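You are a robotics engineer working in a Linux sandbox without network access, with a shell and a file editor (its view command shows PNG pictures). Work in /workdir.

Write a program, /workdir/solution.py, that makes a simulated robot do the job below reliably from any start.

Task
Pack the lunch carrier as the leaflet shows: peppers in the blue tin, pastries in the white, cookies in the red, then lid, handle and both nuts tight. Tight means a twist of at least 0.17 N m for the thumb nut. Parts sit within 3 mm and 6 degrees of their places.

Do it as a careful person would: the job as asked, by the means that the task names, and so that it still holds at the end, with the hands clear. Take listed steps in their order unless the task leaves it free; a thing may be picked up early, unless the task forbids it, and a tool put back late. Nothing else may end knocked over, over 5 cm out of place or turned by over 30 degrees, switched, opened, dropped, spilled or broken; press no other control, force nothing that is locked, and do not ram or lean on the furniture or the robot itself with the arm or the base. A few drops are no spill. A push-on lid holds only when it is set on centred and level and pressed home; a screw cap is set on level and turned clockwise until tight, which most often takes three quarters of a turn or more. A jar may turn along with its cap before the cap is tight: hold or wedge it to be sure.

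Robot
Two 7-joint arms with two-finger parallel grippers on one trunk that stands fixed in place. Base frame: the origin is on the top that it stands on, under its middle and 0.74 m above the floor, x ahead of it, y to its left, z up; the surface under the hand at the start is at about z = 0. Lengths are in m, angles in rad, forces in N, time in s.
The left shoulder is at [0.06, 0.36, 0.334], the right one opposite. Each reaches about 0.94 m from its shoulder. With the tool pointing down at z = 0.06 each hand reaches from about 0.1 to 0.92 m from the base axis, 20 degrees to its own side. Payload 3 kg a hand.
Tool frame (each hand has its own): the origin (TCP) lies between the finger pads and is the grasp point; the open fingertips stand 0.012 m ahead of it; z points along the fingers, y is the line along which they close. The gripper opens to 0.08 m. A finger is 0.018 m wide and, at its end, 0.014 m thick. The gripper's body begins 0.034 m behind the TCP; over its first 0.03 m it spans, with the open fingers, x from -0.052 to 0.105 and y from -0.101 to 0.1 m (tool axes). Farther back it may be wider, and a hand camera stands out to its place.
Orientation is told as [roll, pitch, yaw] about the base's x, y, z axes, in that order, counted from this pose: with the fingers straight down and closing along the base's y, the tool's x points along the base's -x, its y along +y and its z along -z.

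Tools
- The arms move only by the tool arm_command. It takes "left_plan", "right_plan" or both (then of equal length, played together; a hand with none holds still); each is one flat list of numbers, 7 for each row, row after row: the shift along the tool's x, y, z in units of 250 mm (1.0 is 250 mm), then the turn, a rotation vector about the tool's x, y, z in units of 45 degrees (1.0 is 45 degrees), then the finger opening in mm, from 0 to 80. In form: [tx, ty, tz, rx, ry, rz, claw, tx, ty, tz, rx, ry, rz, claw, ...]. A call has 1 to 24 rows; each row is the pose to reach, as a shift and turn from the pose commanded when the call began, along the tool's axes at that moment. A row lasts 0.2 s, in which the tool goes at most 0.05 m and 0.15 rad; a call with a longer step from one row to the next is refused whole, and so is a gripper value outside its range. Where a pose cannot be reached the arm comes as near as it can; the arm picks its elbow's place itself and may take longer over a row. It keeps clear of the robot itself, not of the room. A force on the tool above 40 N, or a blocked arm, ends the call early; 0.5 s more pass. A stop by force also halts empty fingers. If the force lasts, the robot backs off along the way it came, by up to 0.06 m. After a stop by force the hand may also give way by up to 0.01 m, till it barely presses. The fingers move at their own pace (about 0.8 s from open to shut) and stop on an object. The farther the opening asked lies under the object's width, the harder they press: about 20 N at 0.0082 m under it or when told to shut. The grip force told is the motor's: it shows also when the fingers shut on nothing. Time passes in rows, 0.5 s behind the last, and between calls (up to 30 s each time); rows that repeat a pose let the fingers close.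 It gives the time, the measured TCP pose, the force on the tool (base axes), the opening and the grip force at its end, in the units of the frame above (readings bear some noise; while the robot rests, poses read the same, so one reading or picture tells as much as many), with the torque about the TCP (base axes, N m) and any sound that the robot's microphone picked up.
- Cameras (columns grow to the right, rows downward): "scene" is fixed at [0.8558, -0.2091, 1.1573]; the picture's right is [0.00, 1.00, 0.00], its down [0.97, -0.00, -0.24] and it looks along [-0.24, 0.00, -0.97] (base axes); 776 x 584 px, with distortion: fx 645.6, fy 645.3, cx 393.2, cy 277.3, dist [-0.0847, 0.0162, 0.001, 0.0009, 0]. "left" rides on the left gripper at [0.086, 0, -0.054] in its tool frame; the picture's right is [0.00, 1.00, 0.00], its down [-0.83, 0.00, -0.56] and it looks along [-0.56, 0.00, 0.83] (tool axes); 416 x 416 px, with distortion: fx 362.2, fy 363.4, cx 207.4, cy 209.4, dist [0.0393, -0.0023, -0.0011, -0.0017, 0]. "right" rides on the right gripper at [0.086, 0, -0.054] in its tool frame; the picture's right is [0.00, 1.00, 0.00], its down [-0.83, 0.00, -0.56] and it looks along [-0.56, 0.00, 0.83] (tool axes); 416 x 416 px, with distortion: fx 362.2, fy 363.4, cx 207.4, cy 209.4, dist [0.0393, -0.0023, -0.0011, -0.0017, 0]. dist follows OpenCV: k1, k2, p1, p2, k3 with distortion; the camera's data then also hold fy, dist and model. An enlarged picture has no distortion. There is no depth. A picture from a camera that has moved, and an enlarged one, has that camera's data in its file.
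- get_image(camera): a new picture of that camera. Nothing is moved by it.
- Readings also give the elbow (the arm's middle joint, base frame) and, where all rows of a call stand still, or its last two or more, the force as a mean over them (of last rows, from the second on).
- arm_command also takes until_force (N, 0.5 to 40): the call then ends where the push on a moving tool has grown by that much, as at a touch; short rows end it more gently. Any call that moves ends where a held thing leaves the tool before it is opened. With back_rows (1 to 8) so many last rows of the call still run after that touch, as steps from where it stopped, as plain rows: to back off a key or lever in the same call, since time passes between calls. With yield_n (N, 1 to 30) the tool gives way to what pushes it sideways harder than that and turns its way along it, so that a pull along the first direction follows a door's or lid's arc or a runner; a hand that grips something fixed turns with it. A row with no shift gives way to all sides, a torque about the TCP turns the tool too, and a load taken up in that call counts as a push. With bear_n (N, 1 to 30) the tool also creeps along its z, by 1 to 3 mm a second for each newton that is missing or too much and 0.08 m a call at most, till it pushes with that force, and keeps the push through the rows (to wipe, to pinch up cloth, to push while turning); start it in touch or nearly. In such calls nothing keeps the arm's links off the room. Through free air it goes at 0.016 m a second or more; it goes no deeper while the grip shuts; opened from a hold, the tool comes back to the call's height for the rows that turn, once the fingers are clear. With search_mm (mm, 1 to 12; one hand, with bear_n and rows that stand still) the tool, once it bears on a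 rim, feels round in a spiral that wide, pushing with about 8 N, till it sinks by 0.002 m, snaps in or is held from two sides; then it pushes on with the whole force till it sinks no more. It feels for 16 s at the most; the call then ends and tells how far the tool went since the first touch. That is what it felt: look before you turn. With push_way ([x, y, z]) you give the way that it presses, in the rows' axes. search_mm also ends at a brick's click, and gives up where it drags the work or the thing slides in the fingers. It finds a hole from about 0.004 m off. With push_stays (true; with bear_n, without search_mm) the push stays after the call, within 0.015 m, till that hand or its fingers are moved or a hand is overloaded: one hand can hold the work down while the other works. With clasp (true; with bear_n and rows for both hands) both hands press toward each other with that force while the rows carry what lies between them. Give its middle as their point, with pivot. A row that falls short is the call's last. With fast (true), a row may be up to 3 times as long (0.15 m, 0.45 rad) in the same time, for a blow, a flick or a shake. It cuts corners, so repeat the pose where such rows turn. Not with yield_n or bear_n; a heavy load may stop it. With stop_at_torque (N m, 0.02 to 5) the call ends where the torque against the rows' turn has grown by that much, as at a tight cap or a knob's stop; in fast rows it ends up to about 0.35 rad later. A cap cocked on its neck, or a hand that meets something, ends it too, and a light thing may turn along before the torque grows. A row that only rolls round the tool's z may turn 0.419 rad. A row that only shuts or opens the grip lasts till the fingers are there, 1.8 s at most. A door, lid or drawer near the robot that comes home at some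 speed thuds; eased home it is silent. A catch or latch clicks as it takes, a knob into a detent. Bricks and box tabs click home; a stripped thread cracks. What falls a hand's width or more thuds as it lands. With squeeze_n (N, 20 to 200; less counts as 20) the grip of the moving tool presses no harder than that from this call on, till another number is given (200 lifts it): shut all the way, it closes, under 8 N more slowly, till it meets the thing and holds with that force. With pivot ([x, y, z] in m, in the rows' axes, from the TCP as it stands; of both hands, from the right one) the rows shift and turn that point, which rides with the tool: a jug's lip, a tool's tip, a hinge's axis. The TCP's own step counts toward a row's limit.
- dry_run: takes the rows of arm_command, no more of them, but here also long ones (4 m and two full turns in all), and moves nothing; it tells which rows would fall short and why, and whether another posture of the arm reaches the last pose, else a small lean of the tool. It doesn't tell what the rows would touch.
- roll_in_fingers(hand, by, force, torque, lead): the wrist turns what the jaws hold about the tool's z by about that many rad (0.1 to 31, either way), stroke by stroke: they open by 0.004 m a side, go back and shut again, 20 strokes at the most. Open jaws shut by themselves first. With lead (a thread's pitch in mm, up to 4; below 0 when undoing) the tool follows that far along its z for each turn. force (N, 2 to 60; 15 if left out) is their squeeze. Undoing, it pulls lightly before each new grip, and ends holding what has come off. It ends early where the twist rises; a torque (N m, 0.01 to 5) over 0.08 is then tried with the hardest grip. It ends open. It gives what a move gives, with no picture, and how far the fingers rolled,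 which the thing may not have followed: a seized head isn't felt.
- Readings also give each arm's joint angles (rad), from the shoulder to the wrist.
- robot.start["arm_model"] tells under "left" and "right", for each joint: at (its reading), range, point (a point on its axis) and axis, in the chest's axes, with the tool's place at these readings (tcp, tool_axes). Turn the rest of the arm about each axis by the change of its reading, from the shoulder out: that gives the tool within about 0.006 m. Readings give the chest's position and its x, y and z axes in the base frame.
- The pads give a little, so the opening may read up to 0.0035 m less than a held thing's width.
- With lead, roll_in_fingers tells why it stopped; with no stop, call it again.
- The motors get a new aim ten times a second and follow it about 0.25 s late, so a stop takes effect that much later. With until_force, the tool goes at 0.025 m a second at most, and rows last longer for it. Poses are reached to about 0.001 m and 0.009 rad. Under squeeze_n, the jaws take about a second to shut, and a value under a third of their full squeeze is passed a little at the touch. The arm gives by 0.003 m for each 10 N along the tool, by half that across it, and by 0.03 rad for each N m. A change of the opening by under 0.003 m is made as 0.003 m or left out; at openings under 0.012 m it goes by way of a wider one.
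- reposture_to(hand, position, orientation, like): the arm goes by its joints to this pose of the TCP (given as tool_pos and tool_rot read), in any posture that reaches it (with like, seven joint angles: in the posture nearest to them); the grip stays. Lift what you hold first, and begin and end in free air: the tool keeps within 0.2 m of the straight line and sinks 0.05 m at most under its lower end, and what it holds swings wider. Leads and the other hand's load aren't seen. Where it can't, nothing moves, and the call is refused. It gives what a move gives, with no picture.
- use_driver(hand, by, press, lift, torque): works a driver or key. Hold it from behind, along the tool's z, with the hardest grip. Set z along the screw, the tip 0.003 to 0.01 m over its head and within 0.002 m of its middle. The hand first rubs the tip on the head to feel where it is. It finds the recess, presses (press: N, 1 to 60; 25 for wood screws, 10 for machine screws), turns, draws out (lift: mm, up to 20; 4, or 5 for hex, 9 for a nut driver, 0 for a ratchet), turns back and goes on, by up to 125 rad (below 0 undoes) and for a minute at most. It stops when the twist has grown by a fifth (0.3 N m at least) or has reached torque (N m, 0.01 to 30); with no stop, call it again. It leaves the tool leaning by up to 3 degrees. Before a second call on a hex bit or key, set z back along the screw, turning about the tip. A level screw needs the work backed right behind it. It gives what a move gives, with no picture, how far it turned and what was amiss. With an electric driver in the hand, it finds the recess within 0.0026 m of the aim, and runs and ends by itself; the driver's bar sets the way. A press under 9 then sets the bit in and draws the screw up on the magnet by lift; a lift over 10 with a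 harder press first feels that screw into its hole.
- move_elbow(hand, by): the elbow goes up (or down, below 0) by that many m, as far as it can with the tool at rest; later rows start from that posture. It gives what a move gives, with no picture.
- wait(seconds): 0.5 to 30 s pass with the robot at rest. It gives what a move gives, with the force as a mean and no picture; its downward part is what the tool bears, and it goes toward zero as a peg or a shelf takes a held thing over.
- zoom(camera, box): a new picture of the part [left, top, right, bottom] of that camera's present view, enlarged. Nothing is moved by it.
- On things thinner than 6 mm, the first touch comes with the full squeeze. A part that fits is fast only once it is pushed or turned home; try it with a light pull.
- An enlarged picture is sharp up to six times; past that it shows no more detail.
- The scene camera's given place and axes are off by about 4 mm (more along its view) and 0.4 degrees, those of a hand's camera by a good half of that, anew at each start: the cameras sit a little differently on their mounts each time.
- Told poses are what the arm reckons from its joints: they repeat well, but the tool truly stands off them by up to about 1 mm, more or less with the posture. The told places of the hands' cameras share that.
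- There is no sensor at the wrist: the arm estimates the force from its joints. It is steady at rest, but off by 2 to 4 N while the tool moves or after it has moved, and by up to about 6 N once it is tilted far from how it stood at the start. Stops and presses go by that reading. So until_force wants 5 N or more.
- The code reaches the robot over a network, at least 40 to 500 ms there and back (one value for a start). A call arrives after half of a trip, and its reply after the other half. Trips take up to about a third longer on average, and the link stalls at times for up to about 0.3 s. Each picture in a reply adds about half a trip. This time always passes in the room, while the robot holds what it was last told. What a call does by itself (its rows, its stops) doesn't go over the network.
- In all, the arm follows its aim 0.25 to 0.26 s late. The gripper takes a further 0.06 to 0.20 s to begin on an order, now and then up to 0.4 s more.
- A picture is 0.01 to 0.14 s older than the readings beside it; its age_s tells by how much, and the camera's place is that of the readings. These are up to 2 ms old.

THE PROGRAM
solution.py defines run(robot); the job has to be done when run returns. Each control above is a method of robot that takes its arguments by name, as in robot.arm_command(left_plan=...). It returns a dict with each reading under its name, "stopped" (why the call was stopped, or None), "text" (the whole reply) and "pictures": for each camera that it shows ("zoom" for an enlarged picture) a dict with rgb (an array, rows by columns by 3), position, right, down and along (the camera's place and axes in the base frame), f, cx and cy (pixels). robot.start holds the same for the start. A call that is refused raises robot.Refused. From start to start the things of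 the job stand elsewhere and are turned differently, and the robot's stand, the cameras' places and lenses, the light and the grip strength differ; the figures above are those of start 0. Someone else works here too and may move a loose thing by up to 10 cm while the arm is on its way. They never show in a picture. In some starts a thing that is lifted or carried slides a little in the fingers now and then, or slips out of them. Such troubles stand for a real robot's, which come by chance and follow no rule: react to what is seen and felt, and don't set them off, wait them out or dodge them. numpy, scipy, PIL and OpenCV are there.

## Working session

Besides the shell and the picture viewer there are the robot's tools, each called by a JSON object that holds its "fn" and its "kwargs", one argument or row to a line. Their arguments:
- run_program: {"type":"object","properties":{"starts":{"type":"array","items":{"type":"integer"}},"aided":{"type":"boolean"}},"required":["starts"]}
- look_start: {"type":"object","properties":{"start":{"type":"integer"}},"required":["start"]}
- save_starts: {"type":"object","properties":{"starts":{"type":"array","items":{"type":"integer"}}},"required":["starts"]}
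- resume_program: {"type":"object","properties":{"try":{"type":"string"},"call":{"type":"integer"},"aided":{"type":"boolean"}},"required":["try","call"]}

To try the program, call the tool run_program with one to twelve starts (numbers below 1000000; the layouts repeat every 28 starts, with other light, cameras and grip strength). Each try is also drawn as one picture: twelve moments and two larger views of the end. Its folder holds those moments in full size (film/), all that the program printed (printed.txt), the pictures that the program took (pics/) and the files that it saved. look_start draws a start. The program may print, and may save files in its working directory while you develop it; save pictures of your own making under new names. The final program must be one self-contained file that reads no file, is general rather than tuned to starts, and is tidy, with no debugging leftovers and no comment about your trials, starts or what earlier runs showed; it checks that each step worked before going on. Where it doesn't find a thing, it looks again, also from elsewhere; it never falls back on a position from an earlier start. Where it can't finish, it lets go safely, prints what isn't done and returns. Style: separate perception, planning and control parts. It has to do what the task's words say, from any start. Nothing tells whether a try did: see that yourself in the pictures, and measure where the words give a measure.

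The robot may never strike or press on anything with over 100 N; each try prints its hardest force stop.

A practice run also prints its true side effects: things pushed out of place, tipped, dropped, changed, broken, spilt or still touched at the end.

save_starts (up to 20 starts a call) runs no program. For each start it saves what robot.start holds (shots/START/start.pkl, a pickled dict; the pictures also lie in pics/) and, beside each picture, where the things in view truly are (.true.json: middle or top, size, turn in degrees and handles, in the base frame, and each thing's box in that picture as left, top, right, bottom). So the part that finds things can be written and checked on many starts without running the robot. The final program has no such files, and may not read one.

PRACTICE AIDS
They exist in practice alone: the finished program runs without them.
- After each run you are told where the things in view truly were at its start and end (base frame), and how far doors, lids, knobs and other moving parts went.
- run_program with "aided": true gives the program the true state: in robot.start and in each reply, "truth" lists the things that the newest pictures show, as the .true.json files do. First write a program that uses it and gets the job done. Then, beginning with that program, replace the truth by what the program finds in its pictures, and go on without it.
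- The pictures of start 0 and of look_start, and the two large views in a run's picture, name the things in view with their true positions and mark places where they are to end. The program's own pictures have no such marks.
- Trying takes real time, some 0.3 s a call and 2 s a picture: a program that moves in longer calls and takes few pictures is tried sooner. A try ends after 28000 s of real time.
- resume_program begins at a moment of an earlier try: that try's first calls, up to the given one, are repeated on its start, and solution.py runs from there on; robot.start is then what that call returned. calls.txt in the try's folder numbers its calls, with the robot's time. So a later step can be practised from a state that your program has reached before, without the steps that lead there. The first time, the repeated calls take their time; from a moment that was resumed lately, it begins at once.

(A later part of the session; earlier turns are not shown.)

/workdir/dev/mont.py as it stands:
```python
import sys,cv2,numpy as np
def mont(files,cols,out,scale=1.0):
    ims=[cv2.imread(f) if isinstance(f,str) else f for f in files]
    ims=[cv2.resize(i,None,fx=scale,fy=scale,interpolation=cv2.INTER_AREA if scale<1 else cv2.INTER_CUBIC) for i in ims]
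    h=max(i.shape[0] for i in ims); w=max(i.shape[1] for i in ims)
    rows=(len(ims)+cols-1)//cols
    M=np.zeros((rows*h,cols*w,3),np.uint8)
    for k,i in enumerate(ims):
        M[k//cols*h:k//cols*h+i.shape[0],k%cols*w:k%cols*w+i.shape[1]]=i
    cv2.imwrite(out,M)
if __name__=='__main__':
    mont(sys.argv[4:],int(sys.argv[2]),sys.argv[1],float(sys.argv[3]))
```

```bash
cd /workdir && cat src/a_geometry.py src/b_fit.py
```

```text
"""Pack the lunch carrier in the order that its leaflet shows.

The file has five parts: geometry (poses and the shapes of the parts and of the hand), perception
(pictures to poses), planning (poses to grips), control (grips to arm commands) and the job itself.
Lengths are in metres and angles in radians; the tables of shapes are written in millimetres.
"""
import itertools
from dataclasses import dataclass
from functools import cached_property

import cv2
import numpy as np
from scipy.spatial import ConvexHull
from scipy.spatial.transform import Rotation

# ======================================================================================================
# Geometry
# ======================================================================================================

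MM = 0.001
DEG = np.pi / 180
X, Y, Z = np.eye(3)
DOWN = np.diag([-1.0, 1.0, -1.0])  # the tool's axes with the fingers straight down


def turn(axis, angle=1.0):
    return Rotation.from_rotvec(np.asarray(axis, float) * angle).as_matrix()


def turn_vector(rotation):
    return Rotation.from_matrix(rotation).as_rotvec()


def unit(vector):
    return vector / np.maximum(np.linalg.norm(vector, axis=-1, keepdims=True), 1e-12)


def wrap(angle, period=2 * np.pi):
    return (angle + period / 2) % period - period / 2


def angle_between(a, b):
    return float(np.arccos(np.clip(unit(a) @ unit(b), -1, 1)))


def shortest_turn(a, b):
    """The rotation that takes direction a to direction b."""
    axis = np.cross(a, b)
    return turn(unit(axis) if np.linalg.norm(axis) > 1e-9 else X, angle_between(a, b))


class Pose:
    """A rigid placement: position p and rotation R."""

    def __init__(self, p=(0.0, 0.0, 0.0), R=None):
        self.p = np.array(p, float)
        self.R = np.eye(3) if R is None else np.array(R, float)

    def __matmul__(self, other):
        return Pose(self.p + self.R @ other.p, self.R @ other.R)

    def __call__(self, points):
        return np.asarray(points) @ self.R.T + self.p

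    def inverse(self):
        return Pose(-self.R.T @ self.p, self.R.T)

    def shifted(self, shift):
        return Pose(self.p + shift, self.R)

    def turned(self, rotation):
        return Pose(self.p, rotation @ self.R)

    def toward(self, other, share):
        swing = turn_vector(self.R.T @ other.R)
        return Pose(self.p + share * (other.p - self.p), self.R @ turn(swing, share))

    def gap(self, other):
        """Distance and angle to another pose."""
        return np.linalg.norm(other.p - self.p), np.linalg.norm(turn_vector(self.R.T @ other.R))

    @property
    def yaw(self):
        return float(np.arctan2(self.R[1, 0] - self.R[0, 1], self.R[0, 0] + self.R[1, 1]))

    @property
    def tilt(self):
        return angle_between(self.R[:, 2], Z)


def circle(radius, z, x=0.0, count=48):
    a = np.linspace(0, 2 * np.pi, count, endpoint=False)
    return np.c_[x + radius * np.cos(a), radius * np.sin(a), np.full(count, float(z))] * MM


class Solid:
    """A convex piece. With a floor it is a cup, open at its top: what lies inside is seen through the opening."""

    def __init__(self, points, coarse=None, floor=None, drawn=True):
        self.points = np.asarray(points)
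        planes = ConvexHull(self.points if coarse is None else coarse).equations
        self.planes = np.unique(planes.round(5), axis=0)
        self.middle = (self.points.min(0) + self.points.max(0)) / 2
        self.radius = np.linalg.norm(self.points - self.middle, axis=1).max()
        self.floor, self.drawn = floor, drawn

    def distance(self, points):
        """A lower bound of each point's distance from the piece; negative inside."""
        return (points @ self.planes[:, :3].T + self.planes[:, 3]).max(1)

    def skin(self, spacing=4 * MM):
        """Points all over the surface; of a cup, over the inside of its wall too and not over its opening."""
        spans = [np.linspace(a, b, int((b - a) / spacing) + 2) for a, b in zip(self.points.min(0), self.points.max(0))]
        grid = np.stack(np.meshgrid(*spans), -1).reshape(-1, 3)
        heights = grid @ self.planes[:, :3].T + self.planes[:, 3]
        depth = heights.max(1, keepdims=True)
        points = (grid - depth * self.planes[heights.argmax(1), :3])[np.abs(depth[:, 0]) < spacing / 2]
        points = np.vstack([points, self.points[::2]])
        if self.floor is not None:
            rim = circle(TIN_INSIDE, self.points[:, 2].max() / MM, count=120)
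            points = np.vstack([points[np.hypot(points[:, 0], points[:, 1]) > TIN_INSIDE * MM], rim])
        return points

    def hides(self, points, eye, margin):
        """Which points are hidden from the eye by the piece, grown by the margin."""
        rays = unit(eye - points)
        near = np.linalg.norm(np.cross(self.middle - points, rays), axis=1) < self.radius + abs(margin)
        hidden = np.zeros(len(points), bool)
        if near.any():
            height = points[near] @ self.planes[:, :3].T + self.planes[:, 3] - margin
            rate = rays[near] @ self.planes[:, :3].T
            reach = -height / np.where(np.abs(rate) < 1e-9, 1e-9, rate)
            enter = np.where(rate < -1e-9, reach, 0.0).max(1)
            exits = np.where(rate >= -1e-9, reach, np.inf)
            leave = np.minimum(exits.min(1), np.linalg.norm(eye - points[near], axis=1))
            through = enter < leave
            if self.floor is not None:
                by_the_top = self.planes[exits.argmin(1), 2] > 0.99
                rim = points[near] + rays[near] * leave[:, None]
                in_opening = np.hypot(rim[:, 0], rim[:, 1]) < TIN_INSIDE * MM
                through &= ~(by_the_top & in_opening & (np.hypot(points[near, 0], points[near, 1]) < TIN_OUTSIDE * MM))
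            hidden[near] = through
        return hidden


def lathe(profile, x=0.0, **options):
    """A convex solid of revolution from (radius, z) pairs."""
    facets = 32 if max(r for r, _ in profile) > 40 else 12
    return Solid(np.vstack([circle(r, z, x, 64) for r, z in profile]),
                 np.vstack([circle(r, z, x, facets) for r, z in profile]), **options)


def corners(xs, ys, zs):
    return np.array(list(itertools.product(xs, ys, zs)), float) * MM


def ring(radius, z, x=0.0):
    """A round edge as points and their tangents."""
    points = circle(radius, z, x, int(np.clip(radius * 2.5, 16, 72)))
    return points, unit(np.roll(points, -1, 0) - np.roll(points, 1, 0))


def line(start, end, count):
    start, end = np.array(start) * MM, np.array(end) * MM
    shares = (np.arange(count)[:, None] + 0.5) / count
    return start + shares * (end - start), np.tile(unit(end - start), (count, 1))


@dataclass
class Shape:
    """What a part looks like: convex pieces, whose outlines show, and sharp edges."""
    solids: list
    edges: list
    centre: np.ndarray
    radius: float
    round: bool = True

    @cached_property
    def skin(self):
        return np.vstack([solid.skin() for solid in self.solids])


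ROD_X, ROD_TOP = 70.0, 165.0
TIN_OUTSIDE, TIN_INSIDE, TIN_FOOT, TIN_FLOOR, DIVIDER_TOP = 57.0, 54.6, 5.0, 3.0, 14.8
TIN_HEIGHT = {'blue tin': 56.0, 'white tin': 44.0, 'red tin': 36.0}
LUG_TOP, LUG_BOTTOM = 10.0, 16.0  # below the tin's rim
SIDES = (-1, 1)


def tin_shape(height, crossed):
    solids = [lathe([(TIN_OUTSIDE, TIN_FOOT), (TIN_OUTSIDE, height - 0.2)], floor=TIN_FLOOR),
              Solid(corners((-1.4, 1.4), (-53, 53), (TIN_FLOOR, DIVIDER_TOP)), drawn=False)]
    if crossed:
        solids.append(Solid(corners((-53, 53), (-1.4, 1.4), (TIN_FLOOR, DIVIDER_TOP)), drawn=False))
    edges = [ring(TIN_OUTSIDE, height - 0.2)]
    for side in SIDES:
        solids.append(lathe([(9, height - LUG_BOTTOM), (9, height - LUG_TOP)], side * ROD_X))
        edges.append(ring(3.8, height - LUG_TOP, side * ROD_X))
    return Shape(solids, edges, np.array([0, 0, height - 10]) * MM, 80 * MM, round=False)


def frame_shape():
    solids = [lathe([(57, 0), (57, 9.3)], floor=4.5)]
    for side in SIDES:
        solids.append(Solid(corners((side * 56, side * 79.5), (-8.75, 8.75), (0, 4))))
        solids.append(lathe([(3, 8), (3, ROD_TOP - 1.5), (2, ROD_TOP)], side * ROD_X))
    return Shape(solids, [ring(57, 9.3)], np.array([0, 0, 75]) * MM, 115 * MM, round=False)


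def lid_shape():
    solids = [lathe([(57, 5), (57, 7), (40, 11), (12, 13)]), lathe([(12.7, 17), (12.7, 25.5), (12.3, 26)])]
    return Shape(solids, [ring(12.5, 26)], np.array([0, 0, 12]) * MM, 58 * MM)


def handle_shape():
    grip = np.vstack([circle(r, x, count=16) for r, x in ((6, -25.7), (7.75, -13), (7.75, 13), (6, 25.7))])
    solids = [Solid(corners((-63.5, 63.5), (-10, 10), (0, 3.8))), Solid(grip @ turn(Y, np.pi / 2).T + Z * 36.2 * MM)]
    edges = []
    for side in SIDES:
        solids.append(lathe([(9, 0), (9, 3.8)], side * ROD_X))
        solids.append(lathe([(2, 4), (2, 32)], side * 34))
        edges.append(ring(3.7, 3.8, side * ROD_X))
    return Shape(solids, edges, np.array([0, 0, 14]) * MM, 80 * MM, round=False)


def round_shape(profiles, edges):
    solids = [lathe(profile) for profile in profiles]
    top = max(z for profile in profiles for _, z in profile)
    radius = max(np.hypot(r, z - top / 2) for profile in profiles for r, z in profile)
    return Shape(solids, [ring(r, z) for r, z in edges], Z * top / 2 * MM, radius * MM)


SHAPES = {
    'frame': frame_shape(),
    'lid': lid_shape(),
    'handle': handle_shape(),
    **{name: tin_shape(height, name != 'white tin') for name, height in TIN_HEIGHT.items()},
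    'pepper': round_shape([[(11, 0), (18.2, 6), (19.6, 27), (15.75, 37)], [(13.6, 37), (12, 40), (4, 41.4)]], []),
    'pastry': round_shape([[(21, 0), (25, 4.25), (25, 15.5), (22.5, 19), (15, 21.2)]], []),
    'cookie': round_shape([[(16, 0), (20, 4), (20, 10.5), (16, 16), (6, 19.5)], [(4.5, 19), (4, 21), (1, 22)]], []),
    'nut': round_shape([[(12.3, 0), (12.3, 12)]], [(12.2, 12), (3.2, 12)]),
}


@dataclass(eq=False)
class Body:
    """A part at a pose."""
    kind: str
    pose: Pose
    quality: float = 0.0

    @property
    def shape(self):
        return SHAPES[self.kind]

    @property
    def centre(self):
        return self.pose(self.shape.centre)

    @property
    def skin(self):
        return self.pose(self.shape.skin)

    def at(self, pose):
        return Body(self.kind, pose, self.quality)


# The hand in its tool frame: z along the fingers, y along their travel.
FINGER_TIP = 12 * MM
CAMERA_AT = np.array([86, 0, -54]) * MM
CAMERA_TILT = np.arctan2(0.563, 0.8264)
CAMERA = Pose(CAMERA_AT, turn(Y, -CAMERA_TILT) @ turn(Z, np.pi / 2))  # columns: right, down, along
FINGER = [Solid(corners((-9, 9), (0, 14.5), (12, -6))),
          Solid(np.vstack([corners((-9.5, 9.5), (4, 15.5), (-5,)), corners((-10.5, 10.5), (8, 22), (-16,)),
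                           corners((-10.5, 10.5), (10, 27.5), (-26, -34))]))]
CAMERA_HOUSING = Solid(CAMERA(corners((-14, 14), (-14, 14), (-27, -1))))
HAND = [
    Solid(np.vstack([corners((-19, 19), (-102, 102), (-34,)), corners((-21, 21), (-102, 102), (-106,)),
                     corners((-32, 32), (-18, 18), (-92, -106))])),
    Solid(corners((-53, -28), (-17, 17), (-41, -78))),
    Solid(np.vstack([corners((28,), (-6, 6), (-85, -98)), corners((90,), (-6, 6), (-60, -73))])),
    lathe([(45, -106), (45, -165), (52, -190), (52, -290)]),
    Solid(corners((-26, 26), (-102, 102), (-106, -148))),
    CAMERA_HOUSING,
]


def hand_pieces(tool, opening):
    """The hand's convex pieces, each with its pose."""
    places = [tool @ Pose(side * opening / 2 * Y, np.diag([side, side, 1.0])) for side in SIDES]
    return list(itertools.product(FINGER, places)) + [(piece, tool) for piece in HAND]


# ======================================================================================================
# Perception: pictures, and the fitting of known shapes to their edges
# ======================================================================================================

class View:
    """One picture with its camera. `blinds` are placed solids that may hide what is looked for."""

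    def __init__(self, picture, mount=None, blinds=()):
        self.rgb = np.asarray(picture['rgb'])
        axes = np.c_[picture['right'], picture['down'], picture['along']]
        self.told = Pose(picture['position'], Rotation.from_matrix(axes).as_matrix())
        self.mount = mount or Pose()
        self.focal = np.array([picture['f'], picture.get('fy', picture['f'])], float)
        self.middle = np.array([picture['cx'], picture['cy']], float)
        self.lens = np.array(picture.get('dist', np.zeros(5)), float)
        self.size = np.array(self.rgb.shape[1::-1])
        self.blinds = list(blinds)
        self.slip = np.zeros(2)
        red, green, blue = cv2.split(cv2.GaussianBlur(self.rgb.astype(np.float32), (0, 0), 0.8))
        self.tones = cv2.merge([(red + green + blue) / 3, 1.6 * (red - green), 1.6 * ((red + green) / 2 - blue)])

    @property
    def camera(self):
        return self.told @ self.mount

    def project(self, points):
        local = self.camera.inverse()(np.atleast_2d(points))
        x, y = np.clip(local[:, :2] / np.maximum(local[:, 2:], 1e-3), -2, 2).T
        k1, k2, p1, p2, _ = self.lens
        r2 = x * x + y * y
        grow = 1 + k1 * r2 + k2 * r2 * r2
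        bent = np.c_[x * grow + 2 * p1 * x * y + p2 * (r2 + 2 * x * x),
                     y * grow + p1 * (r2 + 2 * y * y) + 2 * p2 * x * y]
        return bent * self.focal + self.middle + self.slip

    def rays(self, pixels):
        matrix = np.array([[self.focal[0], 0, self.middle[0]], [0, self.focal[1], self.middle[1]], [0, 0, 1]])
        flat = cv2.undistortPoints(np.array(pixels, float).reshape(-1, 1, 2), matrix, self.lens)[:, 0]
        return unit(np.c_[flat, np.ones(len(flat))] @ self.camera.R.T)

    def on_plane(self, pixels, z):
        rays, eye = self.rays(pixels), self.camera.p
        return eye + rays * (z - eye[2]) / np.minimum(rays[:, 2:], -1e-3)

    def scale(self, point):
        """Pixels per metre at a point."""
        return self.focal[0] / max((point - self.camera.p) @ self.camera.R[:, 2], 0.02)

    def inside(self, pixels, border=3):
        return ((pixels > border) & (pixels < self.size - 1 - border)).all(1)

    def sees(self, points, blinds=()):
        """Which points lie in the picture and are not hidden."""
        points = np.atleast_2d(points)
        seen, eye = self.inside(self.project(points)), self.camera.p
        for solid, pose, margin in itertools.chain(self.blinds, blinds):
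            back = pose.inverse()
            seen &= ~solid.hides(back(points), back(eye), margin)
        return seen


def sample(image, pixels):
    pixels = np.asarray(pixels, np.float32)
    return cv2.remap(image, pixels[..., 0], pixels[..., 1], cv2.INTER_LINEAR, borderMode=cv2.BORDER_REPLICATE)


def blinds_of(bodies, margin=0.7 * MM):
    return [(solid, body.pose, margin) for body in bodies for solid in body.shape.solids]


def outline(view, points):
    """Evenly spaced points on the outline of a convex piece, with the outline's direction."""
    pixels = view.project(points)
    order = cv2.convexHull(pixels.astype(np.float32), returnPoints=False)[:, 0]
    order = np.append(order, order[0])
    run = np.r_[0, np.cumsum(np.linalg.norm(np.diff(pixels[order], axis=0), axis=1))]
    count = int(np.clip(run[-1] / 4, 12, 110))
    stations = (np.arange(count) + 0.5) * run[-1] / count
    leg = np.clip(np.searchsorted(run, stations) - 1, 0, len(order) - 2)
    share = ((stations - run[leg]) / np.maximum(run[leg + 1] - run[leg], 1e-9))[:, None]
    start, end = points[order[leg]], points[order[leg + 1]]
    return start + share * (end - start), unit(end - start)


def contours(view, body, blinds=()):
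    """The visible contour points of a body and their normals in the picture."""
    solids = body.shape.solids
    curves = [outline(view, body.pose(solid.points)) for solid in solids if solid.drawn]
    curves += [(body.pose(points), tangents @ body.pose.R.T) for points, tangents in body.shape.edges]
    points, tangents = (np.vstack(part) for part in zip(*curves))
    lifted = points + unit(view.camera.p - points) * 2.5 * MM
    seen = view.sees(lifted, [(solid, body.pose, -0.35 * MM) for solid in solids] + list(blinds))
    points, tangents = points[seen], tangents[seen]
    run = unit(view.project(points + tangents * 1e-4) - view.project(points))
    return points, np.c_[run[:, 1], -run[:, 0]]


def edge_peaks(view, pixels, normals, reach):
    """Along each normal, the offsets and strengths (0 to 1) of the clearest edges within reach."""
    step = max(1.0, reach / 16)
    offsets = np.arange(-reach - 2 * step, reach + 2.01 * step, step)
    along = np.c_[-normals[:, 1], normals[:, 0]][:, None]
    spots = pixels[:, None] + offsets[None, :, None] * normals[:, None]
    profile = sum(sample(view.tones, spots + side * 1.5 * along) for side in (-1, 0, 1)) / 3
    slope = np.linalg.norm(profile[:, 2:] - profile[:, :-2], axis=2) / (profile[:, 1:-1, 0] + 50)
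    before, here, after = slope[:, :-2], slope[:, 1:-1], slope[:, 2:]
    strength = np.where((here >= before) & (here > after), here ** 2 / (here ** 2 + 0.11 ** 2), 0)
    fine = 0.5 * (before - after) / np.minimum(before - 2 * here + after, -1e-9)
    best = np.argsort(-strength * np.exp(-0.5 * (offsets[2:-2] / reach) ** 2), axis=1)[:, :4]
    rows = np.arange(len(pixels))[:, None]
    return offsets[2:-2][best] + step * np.clip(fine[rows, best], -1, 1), strength[rows, best]


FREE = (20 * MM, 20 * MM, 20 * MM, 0.4, 0.4, 0.4)
RESTING = (20 * MM, 20 * MM, 0.2 * MM, 0.002, 0.002, 0.4)
VIEW_SLIP = 0.35 * MM  # how far a picture may lie off its told place
EDGE_NOISE = 2.0  # pixels; neighbouring samples share their errors, so this is set high


def fit(bodies, views, doubts, reach=4 * MM, scenery=(), mount_doubt=None):
    """Move the bodies until their contours lie on the pictures' edges.

    `doubts` gives for each body the spread of its present pose: three shifts and three turns in base axes.
    With `mount_doubt` the mount that the views' camera shares is fitted too. Each body's quality is set to
    the share of its contour that found an edge. Returns the spread of each fitted pose.
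    """
    starts = [Pose(body.centre, body.pose.R) for body in bodies]
    first_view, first_mount = 6 * len(bodies), 6 * len(bodies) + 2 * len(views)
    slips = [np.full(2, VIEW_SLIP * view.scale(bodies[0].centre) * (1 if len(views) > 1 else 0.01)) for view in views]
    prior = np.concatenate([*doubts, *slips, mount_doubt or np.full(6, 1e-7)]) ** -2.0
    for view in views:
        view.slip = np.zeros(2)
    for narrowing in (1.0, 0.5, 0.25, 0.1):
        marks = []
        for (b, body), (v, view) in itertools.product(enumerate(bodies), enumerate(views)):
            others = blinds_of([other for other in (*bodies, *scenery) if other is not body])
            points, normals = contours(view, body, others)
            if len(points) > 5:
                span = max(3.0, reach * narrowing * view.scale(body.centre))
                pixels = view.project(points)
                offsets, strengths = edge_peaks(view, pixels, normals, span)
                targets = (pixels * normals).sum(1)[:, None] + offsets
                marks.append((b, v, body.pose.inverse()(points), normals, targets, strengths, span))
        for tightening in (0.6, 0.45, 0.33):
            state = np.concatenate(
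                [np.r_[body.centre - start.p, turn_vector(body.pose.R @ start.R.T)] for body, start in zip(bodies, starts)]
                + [view.slip for view in views] + [views[0].mount.p, turn_vector(views[0].mount.R)])
            state[first_mount:] *= mount_doubt is not None
            normal_matrix, pull = np.diag(prior), -prior * state
            support = np.zeros((len(bodies), 2))
            for b, v, local, normals, targets, strengths, span in marks:
                body, view = bodies[b], views[v]
                points, camera = body.pose(local), view.camera
                misses = targets - (view.project(points) * normals).sum(1)[:, None]
                likely = strengths * np.exp(-0.5 * (misses / (span * tightening)) ** 2)
                miss = (likely * misses).sum(1) / (likely.sum(1) + 1e-9)
                weight = likely.sum(1) / (likely.sum(1) + 0.25) / max(EDGE_NOISE, span * tightening) ** 2
                seen = camera.inverse()(points)
                slope = np.c_[normals, -(normals * seen[:, :2]).sum(1) / seen[:, 2]] * view.focal[0] / seen[:, 2:]
                world = slope @ camera.R.T
                jacobian = np.c_[world, np.cross(points - body.centre, world), normals, -slope, -np.cross(seen, slope)]
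                if body.shape.round:
                    jacobian[:, 3:6] -= np.outer(jacobian[:, 3:6] @ body.pose.R[:, 2], body.pose.R[:, 2])
                slots = np.r_[6 * b:6 * b + 6, first_view + 2 * v:first_view + 2 * v + 2, first_mount:first_mount + 6]
                normal_matrix[np.ix_(slots, slots)] += jacobian.T @ (jacobian * weight[:, None])
                pull[slots] += jacobian.T @ (weight * miss)
                tolerance = max(1.2, 0.4 * MM * view.scale(body.centre))
                support[b] += (strengths * np.exp(-0.5 * (misses / tolerance) ** 2)).max(1).sum(), len(points)
            change = np.linalg.solve(normal_matrix, pull)
            for b, body in enumerate(bodies):
                rotation = turn(change[6 * b + 3:6 * b + 6]) @ body.pose.R
                body.pose = Pose(body.centre + change[6 * b:6 * b + 3] - rotation @ body.shape.centre, rotation)
                body.quality = support[b, 0] / max(support[b, 1], 25)
            for v, view in enumerate(views):
                view.slip = view.slip + change[first_view + 2 * v:first_view + 2 * v + 2]
                if mount_doubt:
                    view.mount = view.mount @ Pose(change[first_mount:first_mount + 3], turn(change[first_mount + 3:]))
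    return np.sqrt(np.diag(np.linalg.inv(normal_matrix))[:first_view]).reshape(-1, 6)
```

```bash
cd /workdir && cat src/d_plan.py src/e_control.py dev/lib.py dev/x1.py
```

```text
# ======================================================================================================
# Planning: routes, viewpoints and grips
# ======================================================================================================

ROW_SHIFT, ROW_TURN, ROW_ROLL = 0.047, 0.14, 0.41  # the most that a row may do


def attitude(heading, lean=0.0):
    """Tool axes for a hand whose camera faces along the heading; a positive lean swings the camera up."""
    return turn(Z, heading) @ turn(Y, lean) @ DOWN


def heading_of(tool):
    return Pose(R=tool.R @ DOWN).yaw


def eye_pose(target, distance, heading, slant):
    """The tool pose from which the camera looks at the target, by `slant` off the vertical."""
    axes = attitude(heading, CAMERA_TILT - slant)
    return Pose(target - distance * axes @ CAMERA.R[:, 2] - axes @ CAMERA_AT, axes)


def straight(start, *goals, pace=1.0):
    """Rows along straight lines through the goals."""
    route = []
    for goal in goals:
        distance, angle = start.gap(goal)
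        count = int(max(distance / ROW_SHIFT, angle / ROW_TURN) / pace) + 1
        route += [start.toward(goal, (k + 1) / count) for k in range(count)]
        start = goal
    return route


def clearance(tool, opening, points):
    """How near the hand comes to the points."""
    if not len(points):
        return np.inf
    return min(solid.distance(pose.inverse()(points)).min() for solid, pose in hand_pieces(tool, opening))

# ======================================================================================================
# Control: routes to arm commands
# ======================================================================================================

ROWS_PER_CALL = 24


class Arm:
    """One arm: its latest readings, its camera and what it carries."""

    def __init__(self, robot, side):
        self.robot, self.side = robot, side
        self.sign = 1 if side == 'left' else -1
        self.shoulder = np.array(robot.start['chest position']) + robot.start['arm_model'][side]['point'][0]
        self.lens = robot.start['pictures'][side]
        self.mount = Pose()
        self.other = None
        self.load = None  # the carried body, with its pose in the tool frame
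        self.read(robot.start)
        self.claw = self.opening

    def read(self, reply):
        angles = Rotation.from_euler('xyz', reply[f'{self.side}_tool_rot'])
        self.tool = Pose(reply[f'{self.side}_tool_pos'], angles.as_matrix() @ DOWN)
        self.opening = reply[f'{self.side}_gripper_width']
        self.squeeze = reply[f'{self.side}_gripper_force']
        self.force = np.array(reply[f'{self.side}_ft_force'])
        self.torque = np.array(reply[f'{self.side}_ft_torque'])
        self.joints = np.array(reply[f'{self.side}_joint angles'])

    @property
    def carried(self):
        return self.load and self.load.at(self.tool @ self.load.pose)

    def plan(self, route, claw=None):
        """A route's poses as rows, counted from where the tool stands. A number in a route sets the fingers."""
        rows, back, pose = [], self.tool.inverse(), self.tool
        claw = self.claw if claw is None else claw
        for item in route:
            pose, claw = (item, claw) if isinstance(item, Pose) else (pose, item)
            step = back @ pose
            rows.append([*step.p / 0.25, *turn_vector(step.R) / (45 * DEG), float(np.clip(claw / MM, 0, 80))])
        return rows

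    def run(self, route, claw=None, **options):
        """Play a route. Returns the last reply."""
        if claw is not None:
            self.claw = claw
        return play({self: route}, **options)

    def call(self, tool, **arguments):
        reply = getattr(self.robot, tool)(hand=self.side, **arguments)
        self.read(reply)
        return reply

    def blinds(self):
        """What of this arm may stand in a camera's way."""
        pieces = [(solid, pose, 2 * MM) for solid, pose in hand_pieces(self.tool, self.opening)]
        return pieces

    def look(self, centre=None, radius=None):
        """A picture from the hand's camera; enlarged round a ball, if one is given."""
        if centre is None:
            picture = self.robot.get_image(camera=self.side)['pictures'][self.side]
        else:
            seen = (self.tool @ CAMERA @ self.mount).inverse()(centre)
            depth, edge = max(seen[2], 0.03), min(self.lens['rgb'].shape[:2])
            half = np.clip(self.lens['f'] * radius / depth * np.linalg.norm(seen) / depth, edge / 12, edge / 2)
            middle = np.clip(seen[:2] / depth * self.lens['f'] + (self.lens['cx'], self.lens['cy']), half, edge - half)
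            box = np.r_[middle - half, middle + half].round().astype(int).tolist()
            picture = self.robot.zoom(camera=self.side, box=box)['pictures']['zoom']
        return View(picture, self.mount, self.blinds()[:4] + self.other.blinds())


def play(routes, **options):
    """Play the routes of one or both arms together, in as many calls as they need."""
    arms = list(routes)
    for first in range(0, max(len(route) for route in routes.values()), ROWS_PER_CALL):
        plans = {arm: arm.plan(routes[arm][first:first + ROWS_PER_CALL]) for arm in arms if routes[arm][first:]}
        count = max(len(rows) for rows in plans.values())
        flat = {f'{arm.side}_plan': np.ravel(rows + rows[-1:] * (count - len(rows))).tolist()
                for arm, rows in plans.items()}
        reply = arms[0].robot.arm_command(**flat, **options)
        for arm, rows in plans.items():
            arm.claw = rows[-1][-1] * MM
        for arm in (arms[0], arms[0].other):
            arm.read(reply)
        if reply['stopped']:
            break
    return reply
import glob, json, sys, time, pickle, os
sys.path.insert(0,'/workdir/dev')
from mont import mont
for _f in sorted(glob.glob('/workdir/src/[a-z]_*.py')):
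    exec(compile(open(_f).read(), _f, 'exec'))
np.set_printoptions(precision=4, suppress=True, linewidth=170)
def loadpic(f):
    d = json.load(open(f[:-4] + '.json')); d['rgb'] = cv2.imread(f)[:, :, ::-1].copy(); return d
def tool_of(view): return view.told @ CAMERA.inverse()
def loadview(f, mount=None, opening=0.08):
    v = View(loadpic(f), mount)
    if opening is not None: v.blinds = [(s, p, 1.5*MM) for s, p in hand_pieces(tool_of(v), opening)[:4]]
    return v
def draw(view, bodies, k=2, scenery=(), col=(0,255,0)):
    im = cv2.resize(np.ascontiguousarray(view.rgb[:, :, ::-1]), None, fx=k, fy=k, interpolation=cv2.INTER_CUBIC)
    for b in bodies:
        P, N = contours(view, b, blinds_of([o for o in (*bodies, *scenery) if o is not b]))
        if len(P):
            for u in view.project(P):
                cv2.circle(im, tuple(np.round(((u + 0.5) * k - 0.5) * 16).astype(int)), 16, col, -1, cv2.LINE_AA, 4)
    return im
def fmt(b): return f"{b.kind} p={np.round(b.pose.p*1000,2)} yaw={b.pose.yaw/DEG:.2f} tilt={b.pose.tilt/DEG:.1f} q={b.quality:.2f}"

import json, pickle, time
np.set_printoptions(precision=4, suppress=True, linewidth=170)
KIND = {'carrier frame':'frame','blue food tin':'blue tin','white food tin':'white tin','red food tin':'red tin','stuffed pepper':'pepper','coiled pastry':'pastry','syrup cookie':'cookie','carrier lid':'lid','carrier handle':'handle','thumb nut':'nut'}
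def truth_bodies(truth):
    out = []
    for t in truth:
        k = KIND.get(t['name'], 'nut' if 'nut' in t['name'] else None)
        if k and t['tilt'] < 2:
            z = min((0, 0.008), key=lambda v: abs(v - t['foot_top_z'][0]))
            out.append(Body(k, Pose([t['centre'][0], t['centre'][1], z], turn(Z, t['yaw'] * DEG))))
    return out
def fmt(b): return f"{b.kind} p={np.round(b.pose.p*1000,2)} yaw={b.pose.yaw/DEG:.2f} tilt={b.pose.tilt/DEG:.1f} q={b.quality:.2f}"
def tail(r, n=2): return ' | '.join(r['text'].splitlines()[-n:])
def calibrate(A, frame):
    az = np.arctan2(*(frame.centre - A.shoulder)[1::-1])
    views = []
    for h in (-80, 0, 80):
        A.run(straight(A.tool, eye_pose(frame.centre, 0.30, az + h * DEG, CAMERA_TILT)))
        views.append(A.look(frame.centre, 0.115))
    fit([frame], views, [RESTING], reach=8 * MM, mount_doubt=(2*MM,)*3 + (0.3*DEG,)*3)
    A.mount = views[0].mount
    print(A.side, 'mount', A.mount.p / MM, turn_vector(A.mount.R) / DEG, fmt(frame), [v.slip for v in views])

def exp_finger(robot, L, R):
    # dry runs
    for lean, h in ((0, 0), (0, 130), (-50, 0), (50, 0)):
        goal = Pose((0.62, -0.1, 0.02), attitude(h * DEG, lean * DEG))
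        r = robot.dry_run(left_plan=np.ravel(L.plan([L.tool.toward(goal, 0.5), goal])).tolist())
        print('DRY', {k: v for k, v in r.items() if k not in ('truth', 'pictures')})
    # finger profile against the table's front edge
    Rr = attitude(np.pi / 2)
    R.run(straight(R.tool, Pose((0.80, -0.30, 0.12), Rr)), claw=0)
    edge = None
    for depth in (4, 10, 16, 22, 28, 34, 40):
        x0 = 0.80 if edge is None else edge + 0.008
        R.run(straight(R.tool, Pose((x0, -0.30, R.tool.p[2]), Rr), Pose((x0, -0.30, (12 - depth) * MM), Rr)))
        r = R.run(straight(R.tool, R.tool.shifted(-X * (0.1 if edge is None else 0.02))), until_force=6)
        edge = R.tool.p[0]
        print('depth', depth, R.tool.p / MM, R.force, R.opening, r['stopped'] and r['stopped'][:30])
    R.run(straight(R.tool, R.tool.shifted(X * 0.02), Pose((0.78, -0.30, 0.2), Rr), Pose((0.5, -0.55, 0.3), DOWN)))
    # leaning postures of the left arm
    for h in (0, 45, 90, 45, 0, -45, -90, -135, -180, -225):
        goal = Pose((0.47, -0.15, 0.24), attitude(h * DEG, 18 * DEG))
        r = L.run(straight(L.tool, goal))
        print(h, L.joints, np.round(L.tool.gap(goal), 4), r['time_s'], [v for k, v in r.items() if 'allow' in k])

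def exp_nut(robot, L, R, bodies):
    frame = [b for b in bodies if b.kind == 'frame'][0]
    R.run(straight(R.tool, Pose((0.5, -0.55, 0.3), DOWN)))
    L.run(straight(L.tool, eye_pose(np.array([0.53, 0.15, 0]), 0.4, 0, 0.1)))
    t = robot.get_image(camera='left')['truth']
    nut = [b for b in truth_bodies(t) if b.kind == 'nut'][0]
    calibrate(L, frame)
    for h, last in ((0, False), (-90, True)):
        g = Pose(nut.pose.p + Z * 15 * MM, attitude(h * DEG))
        L.run(straight(L.tool, g.shifted(Z * (0.02 if last else 0.2)), g.shifted(Z * (0.02 if last else 0.06))), claw=0.04)
        v = L.look(nut.centre, 0.025)
        fit([nut], [v], [RESTING]); print(fmt(nut))
        g = Pose(nut.pose.p + Z * 15 * MM, attitude(h * DEG))
        L.run(straight(L.tool, g, pace=0.5) + [g, 0.0] + ([] if last else [0.04]))
        print('grip', L.opening, L.squeeze)
    held = nut.at(nut.pose)
    rod = frame.pose(np.array([70, 0, 165]) * MM)
    h = frame.pose.yaw; h = wrap(h + 50 * DEG, np.pi) - 50 * DEG
    hover = Pose(rod + Z * (15 + 8) * MM, attitude(h))
    L.run(straight(L.tool, L.tool.shifted(Z * 0.2), hover.shifted(Z * 0.03), hover) + [hover])
    v = L.look(L.tool((0, 0, 0.015)), 0.03)
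    held.pose = Pose(L.tool((0, 0, 0.015)))
    fit([held], [v], [(2*MM,2*MM,1*MM,0.05,0.05,0.05)], reach=2*MM); print('in hand', L.tool.inverse()(held.pose.p) / MM, fmt(held))
    r = L.run(straight(L.tool, L.tool.shifted(-Z * 0.016), pace=0.2), until_force=5)
    print('touch', L.tool.p / MM, rod / MM, L.force, r['stopped'])
    L.look(L.tool((0, 0, 0.015)), 0.03)
    for k in range(4):
        r = L.call('roll_in_fingers', by=(7, 31, 31, 10)[k], force=20, torque=0.25, lead=1.0)
        print('roll', r['time_s'], L.tool.p / MM, heading_of(L.tool) / DEG, L.opening, L.force, L.torque, r['stopped'], tail(r, 3))
        L.look(L.tool((0, 0, 0.015)), 0.03)
        if k == 1: break

def exp_drop(robot, L, R, bodies, food, tin, drops):
    frame = [b for b in bodies if b.kind == 'frame'][0]
    T = [b for b in bodies if b.kind == tin][0]
    L.run(straight(L.tool, Pose((0.35, 0.6, 0.35), DOWN)))
    calibrate(R, frame)
    items = sorted([b for b in bodies if b.kind == food], key=lambda b: b.pose.p[1])
    h, w = {'pepper': (33, 39.2), 'cookie': (17.5, 40), 'pastry': (20, 50)}[food]
    places = [(27.7, 0), (-27.7, 0)] if food == 'pastry' else [(22.7, 22.7), (-22.7, 22.7), (22.7, -22.7), (-22.7, -22.7)]
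    heads = [wrap(np.arctan2(*(T.pose.R @ np.r_[p, 0])[1::-1]) + np.pi - 45 * DEG) + 45 * DEG for p in places]
    order = np.argsort([abs(wrap(a - 45 * DEG)) for a in heads])
    for item, k, drop in zip(items, order, drops):
        g = Pose(item.pose.p + Z * h * MM, attitude(30 * DEG, 17 * DEG))
        pre = g @ Pose((0, 0, -0.07))
        R.run(straight(R.tool, Pose((*R.tool.p[:2], 0.25), R.tool.R), Pose((*pre.p[:2], 0.25), g.R), pre), claw=(w + 18) * MM)
        v = R.look(item.centre, 0.04)
        fit([item], [v], [RESTING]); print(fmt(item))
        g.p = item.pose.p + Z * h * MM
        R.run(straight(R.tool, g, pace=0.6) + [g])
        for under in (-1, 2, 5, 9) if drop == drops[0] else (4,):
            R.run([(w - under) * MM, (w - under) * MM]); print('under', under, R.opening, R.squeeze)
        held = item.at(R.tool.inverse() @ item.pose); held.pose.p -= Y * (held.pose(Z * 0.02)[1])
        up = Pose(T.pose(np.r_[places[k], 150] * MM), attitude(heads[k], 17 * DEG))
        mid = Pose((*up.p[:2], 0.25), up.R)
        R.run(straight(R.tool, Pose((*R.tool.p[:2], 0.25), R.tool.R), mid, up) + [up])
        v = R.look(R.tool((0, 0, 0.008)), 0.035)
        now = held.at(R.tool @ held.pose); before = now.centre
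        fit([now], [v], [(2*MM,2*MM,2*MM,0.1,0.1,0.1)], reach=2*MM); print('in hand shift', R.tool.R.T @ (now.centre - before) / MM, fmt(now))
        v = R.look(T.centre, 0.085); fit([T], [v], [RESTING], reach=3 * MM, scenery=[now]); print(fmt(T))
        target = T.pose(np.r_[places[k], 3 + drop] * MM)
        goal = R.tool.shifted(target - (R.tool @ held.pose).p)
        R.run(straight(R.tool, goal.shifted(Z * 0.02)))
        r = R.run(straight(R.tool, goal, pace=0.3), until_force=5); print('down', (R.tool.p - goal.p) / MM, R.force, r['stopped'] and 'STOP')
        R.run([(w + 3) * MM] * 2 + straight(R.tool, R.tool.shifted(Z * 0.1)))
        v = R.look(T.centre, 0.085); fit([T], [v], [RESTING], reach=3 * MM)
        out = Body(food, Pose(target - Z * drop * MM))
        v = R.look(out.centre, 0.04); fit([out], [v], [(3*MM,3*MM,0.5*MM,0.1,0.1,0.1)], scenery=[T])
        print('DROP', drop, places[k], T.pose.inverse()(out.pose.p) / MM, fmt(out))

def run(robot):
    L, R = Arm(robot, 'left'), Arm(robot, 'right'); L.other, R.other = R, L
    bodies = truth_bodies(robot.start['truth'])
    key = round(robot.start['left_tool_pos'][0], 3)
    which = WHICH[min(WHICH, key=lambda k: abs(k - key))]
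    if which == 'finger': exp_finger(robot, L, R)
    elif which == 'nut': exp_nut(robot, L, R, bodies)
    else: exp_drop(robot, L, R, bodies, *which)
WHICH = {0.6325: 'nut', 0.5091: 'finger', 0.4833: ('pepper', 'blue tin', (30, 22, 30)), 0.5474: ('cookie', 'red tin', (26, 18, 26)), 0.5392: ('pastry', 'white tin', (32, 24))}
```

```bash
cd /workdir && cat dev/x4.py dev/t4.py; ls runs/008_start0 runs/008_start0/pics shots/0 shots/0/pics; cat runs/009_start0/printed.txt | head -60
```

```text
import json, pickle, time
np.set_printoptions(precision=4, suppress=True, linewidth=170)
KIND = {'carrier frame':'frame','blue food tin':'blue tin','white food tin':'white tin','red food tin':'red tin','stuffed pepper':'pepper','coiled pastry':'pastry','syrup cookie':'cookie','carrier lid':'lid','carrier handle':'handle','thumb nut':'nut'}
def truth_bodies(truth):
    out = []
    for t in truth:
        k = KIND.get(t['name'], 'nut' if 'nut' in t['name'] else None)
        if k and t['tilt'] < 2:
            z = min((0, 0.008), key=lambda v: abs(v - t['foot_top_z'][0]))
            out.append(Body(k, Pose([t['centre'][0], t['centre'][1], z], turn(Z, t['yaw'] * DEG))))
    return out
def fmt(b): return f"{b.kind} p={np.round(b.pose.p*1000,2)} yaw={b.pose.yaw/DEG:.2f} tilt={b.pose.tilt/DEG:.1f} q={b.quality:.2f}"
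def tail(r, n=2): return ' | '.join(r['text'].splitlines()[-n:])
def calibrate(A, frame):
    az = np.arctan2(*(frame.centre - A.shoulder)[1::-1])
    views = []
    for h in (-80, 0, 80):
        A.run(straight(A.tool, eye_pose(frame.centre, 0.30, az + h * DEG, CAMERA_TILT)))
        views.append(A.look(frame.centre, 0.115))
    fit([frame], views, [RESTING], reach=8 * MM, mount_doubt=(2*MM,)*3 + (0.3*DEG,)*3)
    A.mount = views[0].mount
    print(A.side, 'mount', A.mount.p / MM, turn_vector(A.mount.R) / DEG, fmt(frame), [v.slip for v in views])


def extra(r):
    return [l for l in r['text'].splitlines() if not l.startswith(('left', 'right', 'chest', 'time'))]
def approach(L, item, h, w, heading=-30):
    g = Pose(item.pose.p + Z * h * MM, attitude(heading * DEG, 0))
    pre = g.shifted(Z * 0.06)
    L.run(straight(L.tool, Pose((*L.tool.p[:2], max(L.tool.p[2], 0.1)), L.tool.R), Pose((*pre.p[:2], 0.1), g.R), g.shifted(Z * 0.03)) + [g, g], claw=(w + 16) * MM)
HW = {'pepper': (33, 39.2), 'cookie': (15.5, 40), 'pastry': (18, 50)}


def exp_var(robot, L, R, bodies, plan):
    R.run(straight(R.tool, Pose((0.5, -0.55, 0.3), DOWN)))
    L.run(straight(L.tool, Pose((0.55, 0.15, 0.25), DOWN)), squeeze_n=20)
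    items = [b for b in bodies if b.kind == 'cookie']
    for item, (a, n) in zip(items, plan):
        approach(L, item, 15.5, 40, heading=-90)
        v = L.look(item.centre, 0.04)
        out = []
        for k in range(n):
            r = L.run([a * MM])
            rec = f'{L.opening/MM:.1f}/{L.squeeze:.0f}'
            ex = extra(r)
            if k % 3 == 2:
                r = L.run([L.tool.shifted(Z * 0.002), L.tool]); ex += extra(r); rec += f'>{L.squeeze:.0f}'
            out.append(rec + ('L' if 'left the' in str(ex) else '') + ('CRASH' if 'crash' in str(ex) else ''))
            L.run([0.052])
            if 'CRASH' in out[-1]: break
        print(a, ' '.join(out))

def run(robot):
    L, R = Arm(robot, 'left'), Arm(robot, 'right'); L.other, R.other = R, L
    exp_var(robot, L, R, truth_bodies(robot.start['truth']), [(37, 12), (36, 12), (34.5, 9), (0, 9)])
from lib import *
frame = Body('frame', Pose())
for food, tin, z0, h, op, places in (('pepper','blue tin',4.5,34,42,[(22.4,22.4),(-22.7,22.7),(22.7,-22.7),(-22.7,-22.7)]),
    ('pastry','white tin',55.5,21,52,[(27.5,0),(-27.7,0)]),('cookie','red tin',94.5,17.5,42.5,[(22.5,22.5),(-22.7,22.7),(22.7,-22.7),(-22.7,-22.7)])):
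    T = Body(tin, Pose((0,0,z0*MM)))
    wall = np.vstack([circle(54.6, z0+z, count=360) for z in np.arange(TIN_HEIGHT[tin], 10, -1.5)])
    pts = np.vstack([frame.skin, T.skin, wall]+[Body(food, Pose(np.r_[p, z0+3]*MM)).skin for p in places[1:]])
    p = np.r_[places[0], z0+3]*MM
    out = np.arctan2(p[1], p[0])
    print(food)
    for cam in (1,):
      for lean in (0,6,10,14,18):
        row=[]
        for inw in (0,2,4,6):
            R = turn(Z,out) @ turn(Y,-lean*DEG) @ turn(Z, np.pi*(cam>0)) @ DOWN
            res=None
            for drop in np.arange(0,100,1.0):
                tool = Pose(p + Z*(h+drop)*MM - inw*MM*turn(Z,out)[:,0], R)
                if clearance(tool,op*MM,pts)>1.5*MM: res=drop;break
            up = min(clearance(tool.shifted(Z*d*MM),op*MM,frame.skin) for d in range(0,140,10))
            row.append(f'{res} ({up/MM:.1f})')
        print('  lean', lean, row)
runs/008_start0:
calls.txt
film
film.png
pics
printed.txt
solution.py
truth.json

runs/008_start0/pics:
000_left.json
000_left.png
000_right.json
000_right.png
000_scene.json
000_scene.png
002_left.json
002_left.png
003_right.json
003_right.png
006_left.json
006_left.png
007_zoom.json
007_zoom.png
009_left.json
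009_left.png
010_zoom.json
010_zoom.png

shots/0:
pics
start.pkl

shots/0/pics:
000_left.json
000_left.png
000_left.true.json
000_right.json
000_right.png
000_right.true.json
000_scene.json
000_scene.png
000_scene.true.json
Traceback (most recent call last):
  File "solution.py", line 726, in run
    elif which == 'nut': exp_nut(robot, L, R, bodies)
                         ~~~~~~~^^^^^^^^^^^^^^^^^^^^^
  File "solution.py", line 655, in exp_nut
    nut = [b for b in truth_bodies(t) if b.kind == 'nut'][0]
          ~~~~~~~~~~~~~~~~~~~~~~~~~~~~~~~~~~~~~~~~~~~~~~~^^^
IndexError: list index out of range
```

View /workdir/start0/pics/000_scene.png

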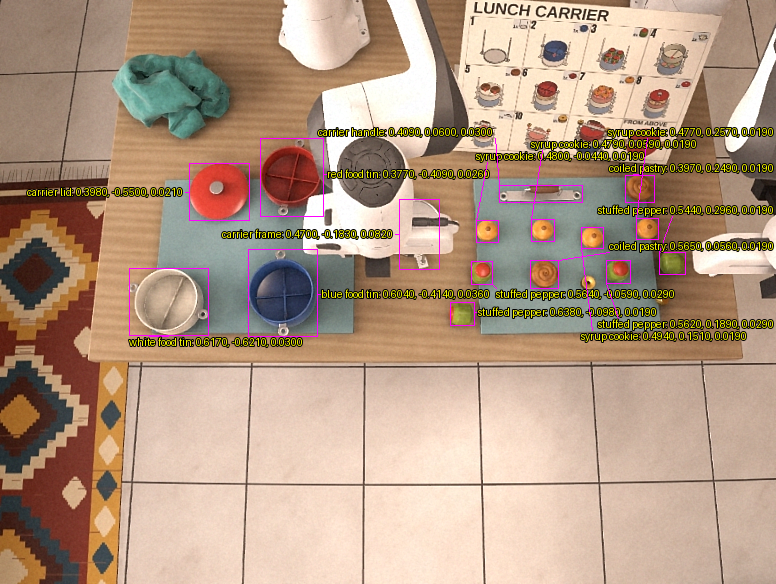

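```bash
cd /workdir && python3 dev/mont.py v/m.png 4 0.9 runs/008_start{0,2,4,8,10,22}/pics/002_left.png runs/008_start{0,2,4,8,10,22}/pics/003_right.png; cat runs/008_start0/solution.py | tail -40; cat shots/0/pics/000_scene.true.json | head -c 1500; cat runs/008_start0/pics/007_zoom.json
```

```text
CAM_P = np.array([0.086, 0, -0.054])
CAM_TILT = np.arctan2(0.563, 0.8264)
def cam_pose(target, dist, yaw, lean):
    """tool pose so that the camera looks at target; lean = angle of the view from straight down"""
    R = Rz(yaw) @ Ry(CAM_TILT - lean) @ R_DOWN
    along = R @ np.array([-np.sin(CAM_TILT), 0, np.cos(CAM_TILT)])
    return np.array(target) - dist * along - R @ CAM_P, R

def move2(robot, goals, hold=0, step=0.048, astep=0.145):
    n = 1
    for A, p, R in goals:
        n = max(n, int(np.ceil(max(np.linalg.norm(p - A.cp) / step, Rot.from_matrix(A.cR.T @ R).magnitude() / astep))))
    assert n + hold <= 24
    kw = {}
    for A, p, R in goals:
        rv = Rot.from_matrix(A.cR.T @ R).as_rotvec(); d = A.cR.T @ (p - A.cp)
        rows = []
        for k in list(range(1, n + 1)) + [n] * hold:
            rows += list(d * k / n / 0.25) + list(rv * k / n / (np.pi / 4)) + [A.claw]
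        kw[A.side + '_plan'] = [float(v) for v in rows]
    r = robot.arm_command(**kw)
    for A, p, R in goals:
        A.read(r); A.cp, A.cR = np.array(p), R
        if np.linalg.norm(A.p - p) > 0.004: print('SHORT', A.side, p, A.p, r['stopped'])
    return r
def run(robot):
    t0 = time.time()
    L, R = Arm(robot, 'left'), Arm(robot, 'right')
    truth = robot.start['truth']
    fr = [t for t in truth if t['name'] == 'carrier frame'][0]
    r = move2(robot, [(L,) + cam_pose([0.53, 0.15, 0], 0.52, 0, 0), (R,) + cam_pose([0.47, -0.42, 0], 0.56, 0, 0)])
    a = robot.get_image(camera='left'); b = robot.get_image(camera='right')
    c = np.array(fr['centre'])
    r = move2(robot, [(L,) + cam_pose([0.55, 0.2, 0], 0.36, 0, 0), (R,) + cam_pose(c, 0.30, 0, 0.0)])
    a2 = robot.get_image(camera='left'); b2 = robot.zoom(camera='right', box=[47, 49, 367, 369])
    r = move2(robot, [(L,) + cam_pose([0.55, 0.2, 0], 0.36, 0, 0.5), (R,) + cam_pose(c, 0.30, 1.2, 0.6)])
    a3 = robot.get_image(camera='left'); b3 = robot.zoom(camera='right', box=[47, 49, 367, 369])
    json.dump({'start': truth, 'l': a['truth'], 'r': b['truth'], 'l2': a2['truth'], 'l3': a3['truth']}, open('truth.json', 'w'))
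    print('time', t0, time.time(), time.time() - t0, r['time_s'])
{"time_s": 0.0, "things": [{"name": "carrier frame", "centre": [0.47, -0.183, 0.082], "size": [0.16, 0.114, 0.165], "yaw": 16.0, "tilt": 0, "foot_top_z": [0.0, 0.165], "box": [399, 199, 439, 269]}, {"name": "blue food tin", "centre": [0.604, -0.414, 0.036], "size": [0.158, 0.114, 0.056], "yaw": 4.0, "tilt": 0, "foot_top_z": [0.008, 0.064], "box": [248, 249, 317, 336]}, {"name": "white food tin", "centre": [0.617, -0.621, 0.03], "size": [0.158, 0.114, 0.044], "yaw": 69.0, "tilt": 0, "foot_top_z": [0.008, 0.052], "box": [129, 268, 208, 335]}, {"name": "red food tin", "centre": [0.377, -0.409, 0.026], "size": [0.158, 0.114, 0.036], "yaw": 169.0, "tilt": 0, "foot_top_z": [0.008, 0.044], "box": [260, 138, 323, 216]}, {"name": "stuffed pepper", "centre": [0.638, -0.098, 0.019], "size": [0.04, 0.04, 0.041], "yaw": 173.0, "tilt": 86, "foot_top_z": [-0.01, 0.049], "box": [450, 302, 474, 325]}, {"name": "stuffed pepper", "centre": [0.564, -0.059, 0.029], "size": [0.04, 0.04, 0.041], "yaw": 96.0, "tilt": 0, "foot_top_z": [0.008, 0.049], "box": [471, 261, 492, 284]}, {"name": "stuffed pepper", "centre": [0.562, 0.189, 0.029], "size": [0.04, 0.04, 0.041], "yaw": -83.0, "tilt": 0, "foot_top_z": [0.008, 0.049], "box": [606, 260, 630, 283]}, {"name": "stuffed pepper", "centre": [0.544, 0.296, 0.019], "size": [0.04, 0.04, 0.041], "yaw": 3.0, "tilt": 86, "foot_top_z": [-0.01, 0.049], "box": [659, 252, 685, 274]}, {"name": "coiled pastry", "centre": [0.565, 0.056, 0.019], "size": [0.05, 0.05, 0{"position": [0.4712, -0.1836, 0.3828], "right": [0.0026, 1.0, 0.0007], "down": [1.0, -0.0026, 0.0008], "along": [0.0008, 0.0007, -1.0], "f": 474.5, "cx": 208.0, "cy": 208.1, "age_s": 0.033}
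```

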